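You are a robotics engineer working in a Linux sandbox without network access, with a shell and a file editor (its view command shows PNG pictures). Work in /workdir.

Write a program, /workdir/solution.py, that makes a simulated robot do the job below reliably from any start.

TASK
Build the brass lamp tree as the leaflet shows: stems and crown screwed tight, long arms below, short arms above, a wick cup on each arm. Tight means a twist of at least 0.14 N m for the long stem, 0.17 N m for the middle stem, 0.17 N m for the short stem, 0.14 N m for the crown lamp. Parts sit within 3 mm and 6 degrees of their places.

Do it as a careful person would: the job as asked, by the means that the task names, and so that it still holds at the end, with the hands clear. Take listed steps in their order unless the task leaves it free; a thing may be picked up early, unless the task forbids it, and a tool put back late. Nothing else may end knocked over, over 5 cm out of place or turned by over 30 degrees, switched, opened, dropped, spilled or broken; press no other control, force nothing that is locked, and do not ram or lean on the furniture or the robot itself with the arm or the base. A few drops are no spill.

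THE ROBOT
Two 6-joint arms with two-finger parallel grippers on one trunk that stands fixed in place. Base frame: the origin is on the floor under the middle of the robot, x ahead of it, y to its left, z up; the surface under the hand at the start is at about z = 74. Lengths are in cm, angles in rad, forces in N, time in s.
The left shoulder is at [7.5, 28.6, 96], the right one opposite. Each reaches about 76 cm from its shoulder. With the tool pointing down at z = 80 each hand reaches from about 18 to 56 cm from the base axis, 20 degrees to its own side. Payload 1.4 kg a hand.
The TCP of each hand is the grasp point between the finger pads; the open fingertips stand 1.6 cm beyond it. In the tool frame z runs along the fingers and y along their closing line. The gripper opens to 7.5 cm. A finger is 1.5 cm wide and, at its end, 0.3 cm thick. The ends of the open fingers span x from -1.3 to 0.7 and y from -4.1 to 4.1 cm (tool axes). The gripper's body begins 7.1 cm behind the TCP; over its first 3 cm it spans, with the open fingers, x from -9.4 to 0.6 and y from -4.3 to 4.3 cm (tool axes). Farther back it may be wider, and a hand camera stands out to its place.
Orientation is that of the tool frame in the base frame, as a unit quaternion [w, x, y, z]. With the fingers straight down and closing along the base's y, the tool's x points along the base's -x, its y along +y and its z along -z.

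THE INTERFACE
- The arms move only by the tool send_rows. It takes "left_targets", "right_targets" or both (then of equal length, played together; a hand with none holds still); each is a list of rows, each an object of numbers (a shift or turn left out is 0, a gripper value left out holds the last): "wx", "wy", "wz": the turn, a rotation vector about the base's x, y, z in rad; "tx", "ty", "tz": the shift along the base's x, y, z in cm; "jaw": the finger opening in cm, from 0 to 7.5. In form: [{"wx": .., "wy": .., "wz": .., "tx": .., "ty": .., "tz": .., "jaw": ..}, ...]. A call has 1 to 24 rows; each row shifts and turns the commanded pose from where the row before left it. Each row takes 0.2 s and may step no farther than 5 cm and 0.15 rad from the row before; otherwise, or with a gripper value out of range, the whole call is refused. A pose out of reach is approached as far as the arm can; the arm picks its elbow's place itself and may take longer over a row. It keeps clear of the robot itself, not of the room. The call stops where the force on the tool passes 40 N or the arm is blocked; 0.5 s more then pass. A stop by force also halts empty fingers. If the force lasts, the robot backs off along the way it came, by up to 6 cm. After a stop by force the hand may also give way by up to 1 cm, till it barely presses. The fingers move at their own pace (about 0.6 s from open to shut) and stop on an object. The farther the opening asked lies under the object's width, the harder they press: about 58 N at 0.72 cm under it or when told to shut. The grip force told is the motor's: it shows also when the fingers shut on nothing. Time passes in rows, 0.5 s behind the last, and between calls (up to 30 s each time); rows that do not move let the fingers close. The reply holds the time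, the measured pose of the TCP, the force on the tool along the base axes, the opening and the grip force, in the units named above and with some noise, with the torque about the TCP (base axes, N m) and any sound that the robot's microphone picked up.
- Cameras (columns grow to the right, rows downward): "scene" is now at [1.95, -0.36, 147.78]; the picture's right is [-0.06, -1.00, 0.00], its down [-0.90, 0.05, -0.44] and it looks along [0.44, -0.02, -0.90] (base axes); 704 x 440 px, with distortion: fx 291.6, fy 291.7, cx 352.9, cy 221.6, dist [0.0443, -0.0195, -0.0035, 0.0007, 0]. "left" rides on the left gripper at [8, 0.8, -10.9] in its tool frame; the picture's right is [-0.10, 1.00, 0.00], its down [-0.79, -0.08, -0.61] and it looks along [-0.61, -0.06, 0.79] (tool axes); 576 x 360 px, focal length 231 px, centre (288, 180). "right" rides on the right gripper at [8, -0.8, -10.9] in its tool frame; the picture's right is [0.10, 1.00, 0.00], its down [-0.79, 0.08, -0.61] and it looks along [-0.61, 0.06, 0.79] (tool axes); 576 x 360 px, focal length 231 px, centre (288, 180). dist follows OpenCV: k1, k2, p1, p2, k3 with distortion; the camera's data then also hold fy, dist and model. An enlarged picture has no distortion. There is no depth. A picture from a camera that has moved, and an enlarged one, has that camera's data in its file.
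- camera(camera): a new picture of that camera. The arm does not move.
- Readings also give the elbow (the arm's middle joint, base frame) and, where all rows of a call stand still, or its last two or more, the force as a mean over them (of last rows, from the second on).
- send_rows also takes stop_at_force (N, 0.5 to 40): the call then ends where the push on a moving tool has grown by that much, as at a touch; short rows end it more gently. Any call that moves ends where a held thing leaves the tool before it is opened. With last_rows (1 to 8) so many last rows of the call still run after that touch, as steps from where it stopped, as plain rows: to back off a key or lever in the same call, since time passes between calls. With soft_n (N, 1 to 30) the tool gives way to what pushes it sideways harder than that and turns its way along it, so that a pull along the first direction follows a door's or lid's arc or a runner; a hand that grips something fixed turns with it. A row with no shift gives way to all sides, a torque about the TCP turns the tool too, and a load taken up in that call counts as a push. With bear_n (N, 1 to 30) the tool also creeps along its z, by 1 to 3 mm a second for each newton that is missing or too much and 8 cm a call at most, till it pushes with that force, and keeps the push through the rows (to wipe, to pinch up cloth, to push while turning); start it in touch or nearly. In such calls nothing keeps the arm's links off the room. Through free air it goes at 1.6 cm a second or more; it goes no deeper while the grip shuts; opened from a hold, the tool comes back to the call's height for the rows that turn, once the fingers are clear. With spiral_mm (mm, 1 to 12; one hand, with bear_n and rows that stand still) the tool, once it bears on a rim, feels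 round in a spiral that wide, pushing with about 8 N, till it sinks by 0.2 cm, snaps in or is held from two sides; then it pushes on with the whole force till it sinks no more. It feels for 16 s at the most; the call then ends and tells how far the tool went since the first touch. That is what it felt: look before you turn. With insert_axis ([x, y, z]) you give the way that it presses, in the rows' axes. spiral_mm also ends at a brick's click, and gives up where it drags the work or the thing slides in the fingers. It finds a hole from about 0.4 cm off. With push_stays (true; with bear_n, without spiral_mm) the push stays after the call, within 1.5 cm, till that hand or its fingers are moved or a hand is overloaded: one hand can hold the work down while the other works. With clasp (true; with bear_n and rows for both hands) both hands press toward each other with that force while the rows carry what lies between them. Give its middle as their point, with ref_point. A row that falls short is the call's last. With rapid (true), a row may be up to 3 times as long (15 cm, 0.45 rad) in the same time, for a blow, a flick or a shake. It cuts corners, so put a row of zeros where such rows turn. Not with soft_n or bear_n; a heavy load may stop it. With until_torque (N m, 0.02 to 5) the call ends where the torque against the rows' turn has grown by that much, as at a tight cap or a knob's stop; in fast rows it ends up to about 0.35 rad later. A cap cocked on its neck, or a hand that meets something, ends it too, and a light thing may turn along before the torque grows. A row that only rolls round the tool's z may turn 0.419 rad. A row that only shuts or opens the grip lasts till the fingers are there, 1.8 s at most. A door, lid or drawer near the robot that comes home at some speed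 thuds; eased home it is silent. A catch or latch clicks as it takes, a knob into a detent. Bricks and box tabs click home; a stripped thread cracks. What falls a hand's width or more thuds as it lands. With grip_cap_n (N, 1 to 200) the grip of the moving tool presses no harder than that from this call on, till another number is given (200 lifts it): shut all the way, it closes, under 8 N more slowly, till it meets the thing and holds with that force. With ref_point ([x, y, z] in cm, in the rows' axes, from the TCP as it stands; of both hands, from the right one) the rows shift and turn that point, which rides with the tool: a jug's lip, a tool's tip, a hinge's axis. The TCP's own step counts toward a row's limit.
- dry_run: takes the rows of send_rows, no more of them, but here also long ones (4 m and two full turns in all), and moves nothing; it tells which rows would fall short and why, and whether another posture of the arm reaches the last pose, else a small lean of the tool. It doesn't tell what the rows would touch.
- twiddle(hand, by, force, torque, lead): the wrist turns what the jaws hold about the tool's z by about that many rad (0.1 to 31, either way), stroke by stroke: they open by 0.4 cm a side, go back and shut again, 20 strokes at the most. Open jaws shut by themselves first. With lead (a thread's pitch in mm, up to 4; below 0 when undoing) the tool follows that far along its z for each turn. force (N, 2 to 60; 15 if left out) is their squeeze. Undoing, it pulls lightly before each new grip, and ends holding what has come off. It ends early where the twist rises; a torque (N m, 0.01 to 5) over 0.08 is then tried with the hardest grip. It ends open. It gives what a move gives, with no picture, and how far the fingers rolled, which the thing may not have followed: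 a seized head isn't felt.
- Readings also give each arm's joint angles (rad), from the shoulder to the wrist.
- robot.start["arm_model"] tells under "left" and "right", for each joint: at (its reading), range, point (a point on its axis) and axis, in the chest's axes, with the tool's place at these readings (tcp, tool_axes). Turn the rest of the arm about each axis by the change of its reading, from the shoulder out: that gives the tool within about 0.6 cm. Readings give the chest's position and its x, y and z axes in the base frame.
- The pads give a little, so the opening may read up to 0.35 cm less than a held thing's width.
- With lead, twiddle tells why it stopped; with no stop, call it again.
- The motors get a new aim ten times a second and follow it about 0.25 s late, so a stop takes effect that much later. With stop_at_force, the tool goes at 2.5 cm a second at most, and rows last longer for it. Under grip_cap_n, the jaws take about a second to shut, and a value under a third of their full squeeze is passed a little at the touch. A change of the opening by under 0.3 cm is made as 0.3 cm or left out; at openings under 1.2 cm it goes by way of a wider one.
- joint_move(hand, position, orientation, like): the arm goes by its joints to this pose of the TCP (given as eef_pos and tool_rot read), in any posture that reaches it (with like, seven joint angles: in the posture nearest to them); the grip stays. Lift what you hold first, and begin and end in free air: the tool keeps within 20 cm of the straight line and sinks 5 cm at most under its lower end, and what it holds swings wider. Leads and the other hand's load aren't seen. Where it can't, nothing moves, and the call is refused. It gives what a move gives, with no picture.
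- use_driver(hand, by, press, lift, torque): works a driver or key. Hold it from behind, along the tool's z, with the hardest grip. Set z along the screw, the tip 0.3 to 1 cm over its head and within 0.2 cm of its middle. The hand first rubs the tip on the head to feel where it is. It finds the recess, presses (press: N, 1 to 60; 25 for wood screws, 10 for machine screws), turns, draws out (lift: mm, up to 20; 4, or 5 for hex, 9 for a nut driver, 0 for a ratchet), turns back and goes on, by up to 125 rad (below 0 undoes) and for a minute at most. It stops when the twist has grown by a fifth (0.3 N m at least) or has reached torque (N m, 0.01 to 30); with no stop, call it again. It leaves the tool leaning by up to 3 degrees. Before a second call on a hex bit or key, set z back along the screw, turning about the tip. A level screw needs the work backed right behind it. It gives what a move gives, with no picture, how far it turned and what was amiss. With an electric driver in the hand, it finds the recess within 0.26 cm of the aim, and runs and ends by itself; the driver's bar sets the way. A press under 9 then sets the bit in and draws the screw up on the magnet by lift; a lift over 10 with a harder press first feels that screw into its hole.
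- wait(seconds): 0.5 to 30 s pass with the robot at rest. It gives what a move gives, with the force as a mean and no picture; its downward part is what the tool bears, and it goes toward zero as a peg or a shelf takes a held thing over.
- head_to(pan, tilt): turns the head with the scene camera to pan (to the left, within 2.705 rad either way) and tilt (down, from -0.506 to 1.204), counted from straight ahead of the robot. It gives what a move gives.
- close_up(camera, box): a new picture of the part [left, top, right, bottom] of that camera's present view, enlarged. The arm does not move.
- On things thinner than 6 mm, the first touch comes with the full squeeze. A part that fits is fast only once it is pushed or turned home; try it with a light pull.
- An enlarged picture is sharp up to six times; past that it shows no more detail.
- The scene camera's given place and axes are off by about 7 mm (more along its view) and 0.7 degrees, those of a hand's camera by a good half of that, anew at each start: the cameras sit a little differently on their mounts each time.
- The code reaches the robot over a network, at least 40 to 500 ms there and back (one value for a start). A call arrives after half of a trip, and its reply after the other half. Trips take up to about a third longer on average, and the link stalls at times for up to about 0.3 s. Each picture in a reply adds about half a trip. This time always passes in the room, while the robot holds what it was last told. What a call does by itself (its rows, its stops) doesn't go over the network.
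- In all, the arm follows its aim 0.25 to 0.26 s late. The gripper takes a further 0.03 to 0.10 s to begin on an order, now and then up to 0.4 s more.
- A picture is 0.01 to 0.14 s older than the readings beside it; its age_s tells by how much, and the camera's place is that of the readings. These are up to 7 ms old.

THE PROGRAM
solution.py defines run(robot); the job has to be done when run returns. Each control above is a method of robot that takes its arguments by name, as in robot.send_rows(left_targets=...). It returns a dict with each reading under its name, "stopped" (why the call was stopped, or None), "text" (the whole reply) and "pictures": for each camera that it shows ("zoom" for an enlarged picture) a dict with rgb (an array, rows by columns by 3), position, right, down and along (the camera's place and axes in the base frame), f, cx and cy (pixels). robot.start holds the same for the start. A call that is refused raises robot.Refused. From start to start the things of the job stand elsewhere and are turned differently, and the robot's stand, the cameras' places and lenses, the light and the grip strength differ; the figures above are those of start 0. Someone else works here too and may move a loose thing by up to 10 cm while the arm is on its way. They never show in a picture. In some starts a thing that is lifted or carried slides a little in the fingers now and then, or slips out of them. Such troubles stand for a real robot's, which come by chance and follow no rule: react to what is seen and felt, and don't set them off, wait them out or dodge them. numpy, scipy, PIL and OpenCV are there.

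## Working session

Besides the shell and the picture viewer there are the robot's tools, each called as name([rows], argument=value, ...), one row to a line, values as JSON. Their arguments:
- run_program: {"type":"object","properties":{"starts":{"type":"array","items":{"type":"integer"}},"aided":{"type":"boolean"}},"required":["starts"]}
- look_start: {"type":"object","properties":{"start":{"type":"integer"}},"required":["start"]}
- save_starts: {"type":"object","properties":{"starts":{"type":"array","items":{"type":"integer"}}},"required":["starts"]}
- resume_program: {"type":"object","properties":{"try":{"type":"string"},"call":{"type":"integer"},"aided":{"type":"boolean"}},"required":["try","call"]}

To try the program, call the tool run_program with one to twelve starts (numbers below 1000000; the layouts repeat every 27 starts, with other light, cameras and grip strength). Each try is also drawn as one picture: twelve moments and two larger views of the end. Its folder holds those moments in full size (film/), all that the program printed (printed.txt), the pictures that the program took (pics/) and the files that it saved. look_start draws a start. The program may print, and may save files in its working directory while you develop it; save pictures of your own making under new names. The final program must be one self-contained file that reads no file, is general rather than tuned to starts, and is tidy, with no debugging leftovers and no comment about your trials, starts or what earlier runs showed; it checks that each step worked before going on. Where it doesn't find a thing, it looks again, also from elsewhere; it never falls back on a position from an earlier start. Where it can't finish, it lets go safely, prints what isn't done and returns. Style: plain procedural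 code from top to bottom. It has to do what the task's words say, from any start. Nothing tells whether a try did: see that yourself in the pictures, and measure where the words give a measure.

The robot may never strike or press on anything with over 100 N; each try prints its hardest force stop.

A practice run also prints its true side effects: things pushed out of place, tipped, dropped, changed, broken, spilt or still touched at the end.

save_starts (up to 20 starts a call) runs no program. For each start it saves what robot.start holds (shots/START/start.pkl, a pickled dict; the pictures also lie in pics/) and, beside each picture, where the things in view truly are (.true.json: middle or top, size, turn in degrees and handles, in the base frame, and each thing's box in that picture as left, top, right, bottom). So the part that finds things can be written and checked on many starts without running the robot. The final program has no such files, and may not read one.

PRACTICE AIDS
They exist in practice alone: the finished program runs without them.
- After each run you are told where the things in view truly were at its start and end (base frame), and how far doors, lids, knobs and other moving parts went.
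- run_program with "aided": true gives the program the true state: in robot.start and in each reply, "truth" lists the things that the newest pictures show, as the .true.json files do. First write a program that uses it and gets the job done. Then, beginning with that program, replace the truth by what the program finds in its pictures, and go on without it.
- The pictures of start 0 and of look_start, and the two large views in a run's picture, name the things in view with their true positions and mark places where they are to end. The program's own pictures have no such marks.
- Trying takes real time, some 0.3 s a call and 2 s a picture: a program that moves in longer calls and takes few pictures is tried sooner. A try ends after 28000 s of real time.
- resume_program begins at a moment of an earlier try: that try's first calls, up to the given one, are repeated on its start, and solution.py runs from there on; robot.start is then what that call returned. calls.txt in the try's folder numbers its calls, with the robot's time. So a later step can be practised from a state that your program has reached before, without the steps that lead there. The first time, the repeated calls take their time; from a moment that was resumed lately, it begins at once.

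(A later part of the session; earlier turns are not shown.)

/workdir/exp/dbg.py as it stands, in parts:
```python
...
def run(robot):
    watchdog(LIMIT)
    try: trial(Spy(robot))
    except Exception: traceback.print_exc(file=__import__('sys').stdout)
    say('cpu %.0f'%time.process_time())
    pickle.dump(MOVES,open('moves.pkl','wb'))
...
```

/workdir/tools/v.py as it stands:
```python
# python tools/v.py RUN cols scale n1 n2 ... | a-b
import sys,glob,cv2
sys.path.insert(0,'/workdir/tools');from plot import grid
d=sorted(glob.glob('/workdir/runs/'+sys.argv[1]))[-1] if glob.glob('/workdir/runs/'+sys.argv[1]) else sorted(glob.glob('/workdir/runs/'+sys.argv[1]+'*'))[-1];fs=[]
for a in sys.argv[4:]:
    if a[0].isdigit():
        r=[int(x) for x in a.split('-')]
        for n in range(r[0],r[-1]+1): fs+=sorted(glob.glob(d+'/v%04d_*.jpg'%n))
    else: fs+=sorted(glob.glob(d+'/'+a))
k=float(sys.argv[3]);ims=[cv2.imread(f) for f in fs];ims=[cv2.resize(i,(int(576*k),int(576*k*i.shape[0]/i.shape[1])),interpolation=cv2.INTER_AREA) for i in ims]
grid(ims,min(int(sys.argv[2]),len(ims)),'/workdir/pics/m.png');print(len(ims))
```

run_program(starts=[8,10,21,14], aided=true)

```text
start 8: the program ran to its end; ended at 147 s after 109 calls; force stops 0; side effects: wj lamp foot is still touched; picture: runs/019_start8/film.png
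truly, at the start (base frame, cm): lamp foot middle [53.2, -5.2, 76.4], turned 2.0 degrees; four-slot hub middle [33.7, -9.1, 74.9], turned -34.0 degrees; long lamp arm middle [68.4, -25.7, 75.4], turned -82.0 degrees; wick cup middle [43.1, -16.2, 75.4], turned 129.0 degrees; wick cup middle [64.0, -11.9, 75.4], turned -32.0 degrees; long lamp arm middle [31.8, -17.6, 75.4], turned -129.0 degrees; wick cup middle [32.3, -41.3, 75.4], turned 8.0 degrees; long lamp arm middle [65.2, -1.9, 75.4], turned -89.0 degrees; wick cup middle [61.8, -56.3, 75.4], turned 41.0 degrees; three-slot hub middle [37.1, 13.2, 74.9], turned 52.0 degrees; short lamp arm middle [49.3, -38.1, 75.2], turned -176.0 degrees; wick cup middle [36.0, -28.1, 75.4], turned -104.0 degrees; short lamp arm middle [53.8, -20.2, 75.1], turned 29.0 degrees; wick cup middle [39.5, -47.2, 75.4], turned 2.0 degrees; short lamp arm middle [47.3, -26.2, 75.2], turned 99.0 degrees; wick cup middle [42.5, -41.1, 75.4], turned 173.0 degrees
truly, at the end (base frame, cm): lamp foot middle [53.2, -5.2, 76.4], turned 2.0 degrees; four-slot hub middle [48.4, -52.0, 74.9], turned 38.0 degrees; long lamp arm middle [68.4, -25.7, 75.4], turned -82.0 degrees; wick cup middle [34.4, -52.1, 75.4], turned -91.0 degrees; long lamp arm middle [65.6, -47.1, 75.4], turned 42.0 degrees; wick cup middle [64.0, -11.9, 75.4], turned -32.0 degrees; long lamp arm middle [33.5, 25.7, 75.4], turned 72.0 degrees; long lamp arm middle [65.2, -1.9, 75.4], turned -89.0 degrees; wick cup middle [61.8, -56.3, 75.4], turned 41.0 degrees; three-slot hub middle [37.1, 13.2, 74.9], turned 52.0 degrees; short lamp arm middle [49.3, -38.1, 75.2], turned -176.0 degrees; wick cup middle [36.0, -28.1, 75.4], turned -104.0 degrees; short lamp arm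 middle [53.8, -20.2, 75.1], turned 29.0 degrees; wick cup middle [39.5, -47.2, 75.4], turned 2.0 degrees; short lamp arm middle [47.3, -26.2, 75.2], turned 99.0 degrees; long stem middle [38.5, 1.7, 75.3], turned -37.0 degrees
Traceback (most recent call last):
  File "solution.py", line 1970, in run
    try: trial(Spy(robot))
         ~~~~~^^^^^^^^^^^^
  File "solution.py", line 1991, in trial
    save(world,'w%d'%k);add_part(world)
                        ~~~~~~~~^^^^^^^
  File "solution.py", line 1888, in add_part
    stand_foot(world, things[0], part)
    ~~~~~~~~~~^^^^^^^^^^^^^^^^^^^^^^^^
  File "solution.py", line 1867, in stand_foot
    pick(world, plan)
    ~~~~^^^^^^^^^^^^^
  File "solution.py", line 1685, in pick
    check(abs(hand["jaw"] + 0.05 - plan["width"]) < 0.25, "the fingers missed " + name)
    ~~~~~^^^^^^^^^^^^^^^^^^^^^^^^^^^^^^^^^^^^^^^^^^^^^^^^^^^^^^^^^^^^^^^^^^^^^^^^^^^^^^
  File "solution.py", line 990, in check
    raise RuntimeError(trouble)
RuntimeError: the fingers missed the foot

start 10: the program ran to its end; ended at 278 s after 133 calls; force stops 0; side effects: none; picture: runs/019_start10/film.png
truly, at the start (base frame, cm): lamp foot middle [41.1, -6.6, 76.4], turned 169.0 degrees; four-slot hub middle [38.6, -26.7, 74.9], turned 7.0 degrees; long lamp arm middle [63.4, -24.4, 75.4], turned -9.0 degrees; wick cup middle [52.9, -6.4, 75.4], turned 75.0 degrees; long lamp arm middle [46.1, -24.5, 74.9], turned -115.0 degrees; wick cup middle [65.5, -9.4, 75.4], turned 163.0 degrees; long lamp arm middle [37.2, -48.4, 75.4], turned -42.0 degrees; wick cup middle [37.4, -34.5, 75.4], turned 163.0 degrees; three-slot hub middle [33.6, 11.9, 74.9], turned -136.0 degrees; short lamp arm middle [61.1, -19.5, 75.2], turned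 164.0 degrees; wick cup middle [29.9, -22.4, 75.4], turned 122.0 degrees; short lamp arm middle [62.1, -34.2, 75.2], turned 160.0 degrees; wick cup middle [28.4, -3.5, 75.4], turned -18.0 degrees; short lamp arm middle [61.8, -43.7, 75.2], turned 147.0 degrees; wick cup middle [28.1, -40.3, 75.4], turned -90.0 degrees; long stem middle [46.4, 2.6, 75.3], turned -147.0 degrees
truly, at the end (base frame, cm): lamp foot middle [31.4, -9.4, 76.4], turned 103.0 degrees; four-slot hub middle [38.6, -26.7, 74.9], turned 7.0 degrees; long lamp arm middle [63.4, -24.4, 75.4], turned -9.0 degrees; wick cup middle [52.9, -6.4, 75.4], turned 75.0 degrees; long lamp arm middle [46.1, -24.5, 74.9], turned -115.0 degrees; wick cup middle [65.5, -9.4, 75.4], turned 163.0 degrees; long lamp arm middle [46.6, -42.4, 75.7], turned -171.0 degrees; wick cup middle [57.0, -53.9, 75.4], turned -127.0 degrees; three-slot hub middle [33.6, 11.9, 74.9], turned -136.0 degrees; short lamp arm middle [61.1, -19.5, 75.2], turned 164.0 degrees; wick cup middle [29.9, -22.4, 75.4], turned 122.0 degrees; short lamp arm middle [62.1, -34.2, 75.2], turned 160.0 degrees; wick cup middle [29.9, -51.6, 75.4], turned 147.0 degrees; short lamp arm middle [61.8, -43.7, 75.2], turned 147.0 degrees; wick cup middle [28.1, -40.3, 75.4], turned -90.0 degrees; long stem middle [31.4, -9.4, 82.4], turned -64.0 degrees
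Traceback (most recent call last):
  File "solution.py", line 1970, in run
    try: trial(Spy(robot))
         ~~~~~^^^^^^^^^^^^
  File "solution.py", line 1991, in trial
    save(world,'w%d'%k);add_part(world)
                        ~~~~~~~~^^^^^^^
  File "solution.py", line 1895, in add_part
    screw_down(world, part)
    ~~~~~~~~~~^^^^^^^^^^^^^
  File "solution.py", line 1816, in screw_down
    follow(hand, list(q[:0:-4][::-1]), 1.5, free=False, before=[0], grip_cap_n=grip)
    ~~~~~~^^^^^^^^^^^^^^^^^^^^^^^^^^^^^^^^^^^^^^^^^^^^^^^^^^^^^^^^^^^^^^^^^^^^^^^^^^
  File "solution.py", line 1976, in follow
    q0=hand['q'];r=_follow(hand,path,pace,free,**k)
                   ~~~~~~~^^^^^^^^^^^^^^^^^^^^^^^^^
  File "solution.py", line 1108, in follow
    check(not send(hand, [*before, *aims_through(hand, corners, pace)], rapid=pace > 1, **options),
    ~~~~~^^^^^^^^^^^^^^^^^^^^^^^^^^^^^^^^^^^^^^^^^^^^^^^^^^^^^^^^^^^^^^^^^^^^^^^^^^^^^^^^^^^^^^^^^^
  File "solution.py", line 990, in check
    raise RuntimeError(trouble)
RuntimeError: the right arm was stopped

start 21: the program ran to its end; ended at 85 s after 55 calls; force stops 0; side effects: wj lamp cup6 is still touched; picture: runs/019_start21/film.png
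truly, at the start (base frame, cm): lamp foot middle [46.5, 1.0, 76.4], turned 84.0 degrees; four-slot hub middle [65.9, -0.6, 74.9], turned 2.0 degrees; long lamp arm middle [58.6, -14.7, 75.4], turned -167.0 degrees; wick cup middle [45.9, -18.4, 75.4], turned -26.0 degrees; long lamp arm middle [67.9, -46.5, 75.4], turned -142.0 degrees; wick cup middle [41.9, -52.4, 75.4], turned 5.0 degrees; long lamp arm middle [33.1, -8.7, 75.4], turned 101.0 degrees; wick cup middle [44.4, -31.2, 75.4], turned -175.0 degrees; long lamp arm middle [67.8, -8.1, 75.4], turned 167.0 degrees; wick cup middle [58.4, -56.4, 75.4], turned 80.0 degrees; three-slot hub middle [53.9, 31.3, 74.9], turned -95.0 degrees; short lamp arm middle [58.2, -7.3, 75.2], turned 134.0 degrees; wick cup middle [41.3, -40.8, 75.4], turned 156.0 degrees; short lamp arm middle [66.2, -28.3, 75.2], turned -93.0 degrees; wick cup middle [37.0, -23.8, 75.4], turned 82.0 degrees; short lamp arm middle [48.4, -38.1, 75.2], turned 41.0 degrees
truly, at the end (base frame, cm): lamp foot middle [46.5, 1.0, 76.4], turned 84.0 degrees; four-slot hub middle [65.9, -0.6, 74.9], turned 2.0 degrees; long lamp arm middle [58.6, -14.7, 75.4], turned -167.0 degrees; wick cup middle [45.9, -18.4, 75.4], turned -26.0 degrees; long lamp arm middle [67.9, -46.5, 75.4], turned -142.0 degrees; wick cup middle [41.9, -52.4, 75.4], turned 5.0 degrees; long lamp arm middle [33.1, -8.7, 75.4], turned 101.0 degrees; wick cup middle [44.4, -31.2, 75.4], turned -175.0 degrees; long lamp arm middle [67.8, -8.1, 75.4], turned 167.0 degrees; wick cup middle [58.4, -56.4, 75.4], turned 80.0 degrees; three-slot hub middle [53.9, 31.3, 74.9], turned -95.0 degrees; short lamp arm middle [58.2, -7.3, 75.2], turned 134.0 degrees; wick cup middle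 [41.3, -40.8, 75.4], turned 156.0 degrees; short lamp arm middle [66.2, -28.3, 75.2], turned -93.0 degrees; wick cup middle [37.0, -23.8, 75.4], turned 82.0 degrees; short lamp arm middle [48.4, -38.1, 75.2], turned 41.0 degrees
Traceback (most recent call last):
  File "solution.py", line 1970, in run
    try: trial(Spy(robot))
         ~~~~~^^^^^^^^^^^^
  File "solution.py", line 1991, in trial
    save(world,'w%d'%k);add_part(world)
                        ~~~~~~~~^^^^^^^
  File "solution.py", line 1888, in add_part
    stand_foot(world, things[0], part)
    ~~~~~~~~~~^^^^^^^^^^^^^^^^^^^^^^^^
  File "solution.py", line 1863, in stand_foot
    move_aside(world, thing)
    ~~~~~~~~~~^^^^^^^^^^^^^^
  File "solution.py", line 1855, in move_aside
    pick(world, plan)
    ~~~~^^^^^^^^^^^^^
  File "solution.py", line 1685, in pick
    check(abs(hand["jaw"] + 0.05 - plan["width"]) < 0.25, "the fingers missed " + name)
    ~~~~~^^^^^^^^^^^^^^^^^^^^^^^^^^^^^^^^^^^^^^^^^^^^^^^^^^^^^^^^^^^^^^^^^^^^^^^^^^^^^^
  File "solution.py", line 990, in check
    raise RuntimeError(trouble)
RuntimeError: the fingers missed the cup

start 14: the program ran to its end; ended at 464 s after 264 calls; force stops 0; side effects: wj lamp middle is still touched; picture: runs/019_start14/film.png
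truly, at the start (base frame, cm): lamp foot middle [50.6, 3.4, 76.4], turned 80.0 degrees; four-slot hub middle [37.9, 21.8, 74.9], turned -106.0 degrees; long lamp arm middle [54.5, -10.5, 76.2], turned 152.0 degrees; wick cup middle [38.4, 14.1, 75.4], turned 37.0 degrees; long lamp arm middle [63.7, 1.6, 75.4], turned -128.0 degrees; wick cup middle [38.5, -11.9, 75.4], turned -110.0 degrees; long lamp arm middle [63.6, -6.4, 75.4], turned -29.0 degrees; wick cup middle [41.2, -33.8, 75.4], turned -157.0 degrees; long lamp arm middle [36.6, -22.3, 75.4], turned 85.0 degrees; wick cup middle [77.6, -30.4, 75.4], turned -145.0 degrees; three-slot hub middle [47.2, 30.5, 74.9], turned 4.0 degrees; short lamp arm middle [65.0, -20.8, 75.2], turned -51.0 degrees; wick cup middle [51.5, 17.2, 75.4], turned -128.0 degrees; short lamp arm middle [48.5, -38.5, 75.2], turned -56.0 degrees; wick cup middle [48.3, -30.9, 75.4], turned 102.0 degrees; short lamp arm middle [57.0, -32.8, 76.0], turned -132.0 degrees
truly, at the end (base frame, cm): lamp foot middle [32.8, -47.4, 76.4], turned 16.0 degrees; four-slot hub middle [32.8, -47.4, 85.1], turned 148.0 degrees; long lamp arm middle [54.5, -10.5, 76.2], turned 152.0 degrees; wick cup middle [38.4, 14.1, 75.4], turned 37.0 degrees; long lamp arm middle [63.7, 1.6, 75.4], turned -128.0 degrees; wick cup middle [38.5, -11.9, 75.4], turned -110.0 degrees; long lamp arm middle [63.6, -6.4, 75.4], turned -29.0 degrees; long lamp arm middle [36.6, -22.3, 75.4], turned 85.0 degrees; wick cup middle [77.6, -30.4, 75.4], turned -145.0 degrees; three-slot hub middle [47.2, 30.5, 74.9], turned 4.0 degrees; short lamp arm middle [65.0, -20.8, 75.2], turned -51.0 degrees; wick cup middle [51.5, 17.2, 75.4], turned -128.0 degrees; wick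 cup middle [48.3, -30.9, 75.4], turned 102.0 degrees; short lamp arm middle [57.0, -32.8, 76.0], turned -132.0 degrees; wick cup middle [43.3, -19.9, 75.4], turned 100.0 degrees; long stem middle [32.8, -47.4, 82.4], turned 55.0 degrees
Traceback (most recent call last):
  File "solution.py", line 1970, in run
    try: trial(Spy(robot))
         ~~~~~^^^^^^^^^^^^
  File "solution.py", line 1991, in trial
    save(world,'w%d'%k);add_part(world)
                        ~~~~~~~~^^^^^^^
  File "solution.py", line 1892, in add_part
    part = fetch(world, things, [p for p in due if p["kind"] == kind]) if kind in ARM_REACH else fetch(world, things[:1], [part])
                                                                                                 ~~~~~^^^^^^^^^^^^^^^^^^^^^^^^^^^
  File "solution.py", line 1736, in fetch
    pick(world, plan)
    ~~~~^^^^^^^^^^^^^
  File "solution.py", line 1692, in pick
    check(look_at(world, hand, thing), name + " slipped")
    ~~~~~^^^^^^^^^^^^^^^^^^^^^^^^^^^^^^^^^^^^^^^^^^^^^^^^
  File "solution.py", line 990, in check
    raise RuntimeError(trouble)
RuntimeError: the middle stem slipped
```

```bash
cd /workdir && sed -i "s/    except Exception: traceback.print_exc(file=__import__('sys').stdout)/    except Exception as e: traceback.print_exc(file=OUT);print(repr(e)[:100])/" exp/dbg.py; for s in 8 21; do grep -A0 "PICK\|jaw" runs/019_start$s/log.txt; done; tail -n 9 runs/019_start21/log.txt;  grep -v "refit\|home" runs/019_start10/log.txt | cut -c1-250 | tail -n 22; sed -n '/INSERT/,$p' runs/019_start14/log.txt | grep -v "refit" | cut -c1-220
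```

```text
[42 54s] PICK the four-slot hub right [34.  -8.8 74.9] up 1.00 w 5.40 lean 0 cost 1.32
--
[55 72s]   jaw 5.28
--
[66 86s] PICK the long arm left [ 32.1 -17.3  75.4] up 0.99 w 0.50 lean 15 cost 4.52
--
[74 99s]   jaw 0.41
--
[84 113s] PICK the cup right [ 43.4 -15.9  75.5] up 1.00 w 3.90 lean 0 cost 1.01
--
[91 122s]   jaw 3.76
--
[101 136s] PICK the foot right [53.4 -4.9 76.4] up 1.00 w 3.98 lean 27 cost 0.03
--
[109 147s]   jaw 2.71
[42 65s] PICK the cup right [ 32.5 -32.6  75.5] up 1.00 w 3.90 lean 10 cost 1.20
--
[55 85s]   jaw 3.53
[42 65s] SITE right [ 34.5 -40.8] D 29.6 crowd 3.4 cost 10.4 [ 34.  14. 119.]
[42 65s] SAVED w0
[42 65s] PICK the cup right [ 32.5 -32.6  75.5] up 1.00 w 3.90 lean 10 cost 1.20
[44 71s]   refit cup 0.77 [ 1.2  2.6 -0.5] [ 7.  1. -4.]
[47 75s]   home 3 [11.7  3.9 -9.3] -> [1.2 0.7 0.7] [ 3. -4.  2.]
[48 75s]   refit cup 0.79 [ 3.6 -0.4 -0.1] [ -1. -11. -16.]
[54 83s]   home 5 [ 6.9 -2.3  0.3] -> [-0.4 -0.6 -0. ] [ 5. 10. -2.]
[55 85s]   jaw 3.53
[55 85s] cpu 12
[68 115s] SET DOWN [31.4 -8.  74. ] up 1.00
[75 125s] SAVED w1
[75 125s] PICK the long stem right [46.8  2.9 75.3] up -0.10 w 2.78 lean 34 cost 0.19
[81 136s]   jaw 2.7
[84 144s] INSERT long stem lean 62
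[89 150s]   watch 3 0.77 [-0.7  1.1 -2.5]
[94 154s]   watch 3 0.78 [-0.6  0.9 -2.2]
[94 154s]   over [-0.5 -1.9  2.3] [  4. -32. -12.] tcp [32.58 -9.24 83.  ] jaw 2.70 F [-0.5, 1.9, -1.8] M [-0.13, 0.02, 0.06]
[95 159s]   down [ 0.7  0.3 -5. ] [  8.  -4. -23.] tcp [32.43 -9.28 82.25] jaw 2.70 F [-1.1, 1.1, 2.0] M [-0.1, -0.11, 0.01]
[96 161s]   pushed [ 1.5  0.7 -5.5] [11.  3. 13.] tcp [32.42 -9.21 82.19] jaw 2.70 F [-6.3, 1.0, 3.4] M [0.05, -0.16, -0.05]
[101 165s]   watch 3 0.78 [-0.5  0.8 -1.8]
[101 165s] PLACED long stem True [-0.   0.1  5.5] [-5.  5. 12.]
[106 176s]   watch 3 0.75 [-0.9  0.3 -1.7]
[110 188s]   stroke 0 4.2 tcp [32.18 -8.17 84.65] jaw 2.12 F [6.8, 3.5, -0.5] M [-0.28, 0.15, 0.08] [ 11. -37.  25.   4.  19.  52.] 
[113 201s]   stroke 1 4.2 tcp [32.21 -8.28 84.86] jaw 2.10 F [5.4, 1.3, 1.6] M [-0.18, 0.0, 0.06] [ 12. -24.  24.  -1.  24.  50.] 
[116 214s]   stroke 2 4.2 tcp [32.23 -8.25 84.81] jaw 2.10 F [5.8, 2.1, 1.4] M [-0.19, -0.07, 0.1] [ 11. -24.  24.  -1.  25.  56.] 
[119 228s]   stroke 3 4.2 tcp [32.2  -8.25 84.74] jaw 2.10 F [5.7, 1.1, 2.0] M [-0.26, -0.14, 0.1] [ 10. -21.  23.  -3.  24.  38.] 
[123 241s]   stroke 4 4.2 tcp [32.21 -8.26 84.53] jaw 2.10 F [6.0, 2.1, 0.7] M [-0.23, 0.04, 0.05] [ 12. -23.  20.   6.  24.  54.] [('lamp foot', [74.0, 78.8], 136.0, 0), ('four-slot', [74.0, 75.8], 7.0, 0), ('three-slo', [74.0, 75.8], -136.0, 0)]
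[127 255s]   stroke 5 4.2 tcp [32.24 -8.23 84.54] jaw 2.10 F [5.1, 1.3, 1.6] M [-0.17, -0.12, 0.17] [ 13. -25.  26.   0.  22.  68.] [('lamp foot', [74.0, 78.8], 136.0, 0), ('four-slot', [74.0, 75.8], 7.0, 0), ('three-slo', [74.0, 75.8], -136.0, 0)]
[131 269s]   stroke 6 4.2 tcp [32.17 -8.16 84.3 ] jaw 2.15 F [5.7, 2.6, -0.2] M [-0.29, 0.28, 0.39] [ 10. -31.  26.   6.  24.  84.] [('lamp foot', [74.0, 78.8], 102.0, 0), ('four-slot', [74.0, 75.8], 7.0, 0), ('three-slo', [74.0, 75.8], -136.0, 0)]
[133 277s] STOPPED send_rows stopped in row 5 (right hand): the held thing left the tool; the commanded pose is now the measured one
[133 277s] cpu 18
[93 168s] INSERT long stem lean 54
[97 173s]   watch 3 0.74 [ 1.1 -0.3 -1.7]
[104 183s]   home 7 [ 6.1 -3.  -5.3] -> [ 0.   0.  -0.5] [10. -9. 12.]
[107 183s]   watch 3 0.73 [ 0.1 -0.7 -2.9]
[109 187s]   home 2 [1.1 0.3 1.4] -> [ 0.2  0.1 -0.1] [-2. -7. 11.]
[112 187s]   watch 3 0.74 [ 0.1 -0.6 -2.9]
[112 187s]   over [0.3 2.5 3.8] [  1.  -7. -11.] tcp [ 31.93 -47.74  82.97] jaw 2.69 F [-0.6, -0.1, 1.3] M [-0.05, 0.04, 0.04]
[113 192s]   down [ 1.6 -1.8 -1.7] [-11.  15. -13.] tcp [ 31.59 -47.82  82.4 ] jaw 2.69 F [-0.9, 1.0, 4.2] M [0.2, -0.04, 0.03]
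[121 202s]   home 7 [ 1.2  1.3 -1.7] -> [1.3 0.  0.5] [  0. -12.  12.]
[124 202s]   watch 3 0.73 [ 0.  -0.7 -2.9]
[129 209s]   home 5 [ 1.3 -0.2  0.6] -> [-0.4 -0.1  0.2] [ 2. -2. 12.]
[132 209s]   watch 3 0.73 [ 0.1 -0.6 -2.8]
[132 209s]   over [-0.4  3.   3.2] [  1. -12. -12.] tcp [ 31.8  -47.66  82.9 ] jaw 2.69 F [1.0, -0.1, -2.0] M [-0.09, 0.0, 0.03]
[133 214s]   down [-0.  -0.6 -5.2] [ -2.  10. -11.] tcp [ 31.53 -47.68  82.05] jaw 2.69 F [0.8, -2.2, 0.2] M [0.06, 0.0, -0.01]
[134 215s]   pushed [ 1.  -0.7 -6. ] [-9.  8.  2.] tcp [ 31.49 -47.76  81.96] jaw 2.69 F [1.6, 3.0, 7.0] M [0.16, 0.08, -0.03]
[139 220s]   watch 3 0.73 [ 0.1 -1.  -2.2]
[139 220s] PLACED long stem True [0.2 0.1 4.8] [-4. -4.  2.]
[143 224s]   watch 3 0.77 [ 0.   0.9 -3.1]
[143 224s]   home 0 [-0.7  1.6 -5.3] -> [-0.7  1.6 -5.3] [-2. -9.  8.]
[146 236s]   stroke 0 4.2 tcp [ 31.71 -48.88  84.46] jaw 2.14 F [5.2, -3.7, -1.4] M [0.28, 0.46, 0.03] [  2. -30.  16.  -7. -11.  56.] 
[149 248s]   stroke 1 4.2 tcp [ 31.96 -48.84  84.8 ] jaw 2.11 F [3.1, -1.7, -0.7] M [-0.4, -0.17, 0.1] [  1. -18.  19.  -7. -20.  68.] 
[152 260s]   stroke 2 4.2 tcp [ 32.1  -48.78  84.79] jaw 2.11 F [4.3, -1.9, 0.3] M [-0.15, 0.09, 0.09] [ -1. -17.  19.  -5. -24.  62.] 
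[155 273s]   stroke 3 4.2 tcp [ 32.04 -48.77  84.68] jaw 2.11 F [5.0, -2.8, 1.8] M [-0.08, 0.22, 0.09] [ -3. -15.  17.  -6. -19.  60.] 
[159 285s]   stroke 4 4.2 tcp [ 32.1  -48.74  84.69] jaw 2.11 F [3.9, -3.4, 0.4] M [-0.24, -0.09, 0.09] [ -5. -16.  23. -12. -19.  63.] [('lamp foot', [74.0, 78.8], 73.0, 0), ('four-slot', [74.0, 75.8], -106.0, 0), ('thr
[163 298s]   stroke 5 4.2 tcp [ 32.13 -48.71  84.61] jaw 2.11 F [3.1, -3.6, 1.3] M [-0.1, 0.08, 0.28] [ -6. -19.  27. -17. -17.  72.] [('lamp foot', [74.0, 78.8], 73.0, 0), ('four-slot', [74.0, 75.8], -106.0, 0), ('three
[167 311s]   stroke 6 4.2 tcp [ 31.84 -48.88  84.24] jaw 2.11 F [4.1, -3.1, 0.9] M [0.01, 0.12, 0.44] [ -7. -23.  22. -11.   3.  73.] [('lamp foot', [74.0, 78.8], 16.0, 0), ('four-slot', [74.0, 75.8], -106.0, 0), ('three
[172 315s]   watch 3 0.76 [-0.2 -0.2 -1.9]
[172 315s] SCREWED long stem True [ 0.2 -0.  -0.7] [-10.   3.  -0.] [0.03 0.1  0.09 0.09 0.09 0.28 0.44]
[172 315s] SAVED w2
[172 315s] PICK the four-slot hub right [36.7 19.8 74.9] up 1.00 w 5.40 lean 50 cost 0.17
[179 335s]   home 2 [ 7.1  9.2 -5.8] -> [ 0.3  0.1 -0.4] [ 1.  5. -9.]
[183 340s]   home 2 [-2.5  3.4 -1.2] -> [-0.7 -0.3 -1. ] [-9.  4. -1.]
[184 342s]   jaw 5.23
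[186 346s]   home 1 [ 0.3  3.9 12.1] -> [0.2 2.7 8.6] [12. -8.  1.]
[191 364s] INSERT four-slot hub lean 49
[195 366s]   watch 3 0.78 [-0.8 -1.5  1. ]
[202 377s]   home 7 [  0.5  -2.2 -20.7] -> [-2.6 -0.4 -2.8] [4. 3. 1.]
[205 377s]   watch 3 0.81 [ 0.  -0.2  0.1]
[212 387s]   home 7 [ 3.1 -6.   3.7] -> [ 0.7 -0.7  1. ] [-1.  0. -0.]
[215 387s]   watch 3 0.81 [-0.4 -0.8  0.4]
[222 397s]   home 7 [1.8 0.4 1.8] -> [-0.3 -0.9  1. ] [-5.  4. -5.]
[222 397s]   over [-0.1  1.2  2.5] [ -2. -14.   5.] tcp [ 30.95 -48.9   89.42] jaw 5.18 F [-2.0, 1.5, -2.4] M [-0.04, -0.04, -0.08]
[223 399s]   down [-0.4 -0.4 -6.2] [9. 9. 1.] tcp [ 30.82 -48.93  88.57] jaw 5.18 F [-1.0, -0.2, -0.8] M [0.06, 0.09, 0.0]
[224 401s]   pushed [  0.1   0.4 -28.9] [-4. -5. -0.] tcp [ 30.86 -48.92  86.29] jaw 5.18 F [-3.5, 0.5, 8.8] M [0.19, 0.19, 0.08]
[229 405s]   watch 3 0.80 [-0.4 -0.9  0.2]
[229 405s] PLACED four-slot hub True [ 0.1  0.4 -0.2] [ 4. -3.  4.]
[229 405s] SAVED w3
[229 405s] PICK the middle stem left [39.9  6.4 75.2] up -0.04 w 2.35 lean 1 cost 1.34
[234 418s]   home 2 [  2.7  -2.2 -12.2] -> [ 0.5 -1.5 -0.3] [-8. -4. -8.]
[238 422s]   home 2 [ 3.2 -0.8  0.1] -> [0.1 1.  0.1] [5. 3. 1.]
[239 424s]   jaw 2.28
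[240 426s]   home 0 [ 0.5 -0.2  2.1] -> [ 0.5 -0.2  2.1] [-1. -2.  1.]
[241 426s] SET DOWN [30.5 -0.2 75.3] up -0.03
[244 431s]   home 0 [ 2.6 -1.7 -1.3] -> [ 2.6 -1.7 -1.3] [-2. -4.  5.]
[248 436s] PICK the middle stem right [32.6 -3.5 75.2] up -0.04 w 2.16 lean 31 cost 0.18
[252 449s]   home 1 [ -7.4   5.4 -11.4] -> [1.2 2.6 1.1] [  5.  -8. -10.]
[261 460s]   home 7 [-1.1  0.7 -1.8] -> [0.6 0.2 0.7] [-1. -2. -1.]
[262 461s]   jaw 2.11
[263 463s]   home 0 [-2.5  0.5  2.8] -> [-2.5  0.5  2.8] [-2.  3.  2.]
[264 463s] cpu 24
```

```bash
cd /workdir && tail -n 22 runs/019_start14/log.txt | grep refit; sed -n '/^\[130/,/^\[133/p' runs/019_start14/log.txt | cut -c1-150; python tools/v.py 019_start14 3 0.9 130-132 213-215 250 253 264
```

```text
[232 415s]   refit middle stem 0.84 [ 1.1 -1.3  0.3] [ -0.   5. -27.]
[235 418s]   refit middle stem 0.84 [-1.1  1.3  0.8] [ 0.  2. 24.]
[241 426s]   refit middle stem 0.86 [-0.5 -0.1 -0.3] [-0.  8. -2.]
[243 429s]   refit middle stem 0.85 [ 0.1 -0.  -0.1] [-0.  2. -1.]
[248 436s]   refit middle stem 0.82 [-0.6 -3.   0.6] [-2. -2. 13.]
[251 448s]   refit middle stem 0.75 [-2.1 -1.5  1.2] [ -0.  -0. -12.]
[253 449s]   refit middle stem 0.72 [-2.4 -1.2  1.6] [4. 3. 9.]
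[264 463s]   refit middle stem 0.35 [ 5.4 -1.6 -1.3] [29. 73. 47.]
[130 209s]   refit right 0.79 [0.  0.2 1. ] [ 2. -0. -0.]
[130 209s]   refit long stem 0.81 [ 1.  -0.1 -1.4] [0. 4. 0.]
[131 209s]   refit cam scene 0.75 [1.3 1.8 5.4] [2. 1. 1.]
[132 209s]   refit cam left 0.61 [ 3.4 -0.9  2.4] [ 0. -2.  2.]
[132 209s]   watch 3 0.73 [ 0.1 -0.6 -2.8]
[132 209s]   over [-0.4  3.   3.2] [  1. -12. -12.] tcp [ 31.8  -47.66  82.9 ] jaw 2.69 F [1.0, -0.1, -2.0] M [-0.09, 0.0, 0.03]
[133 214s]   down [-0.  -0.6 -5.2] [ -2.  10. -11.] tcp [ 31.53 -47.68  82.05] jaw 2.69 F [0.8, -2.2, 0.2] M [0.06, 0.0, -0.01]
8
```

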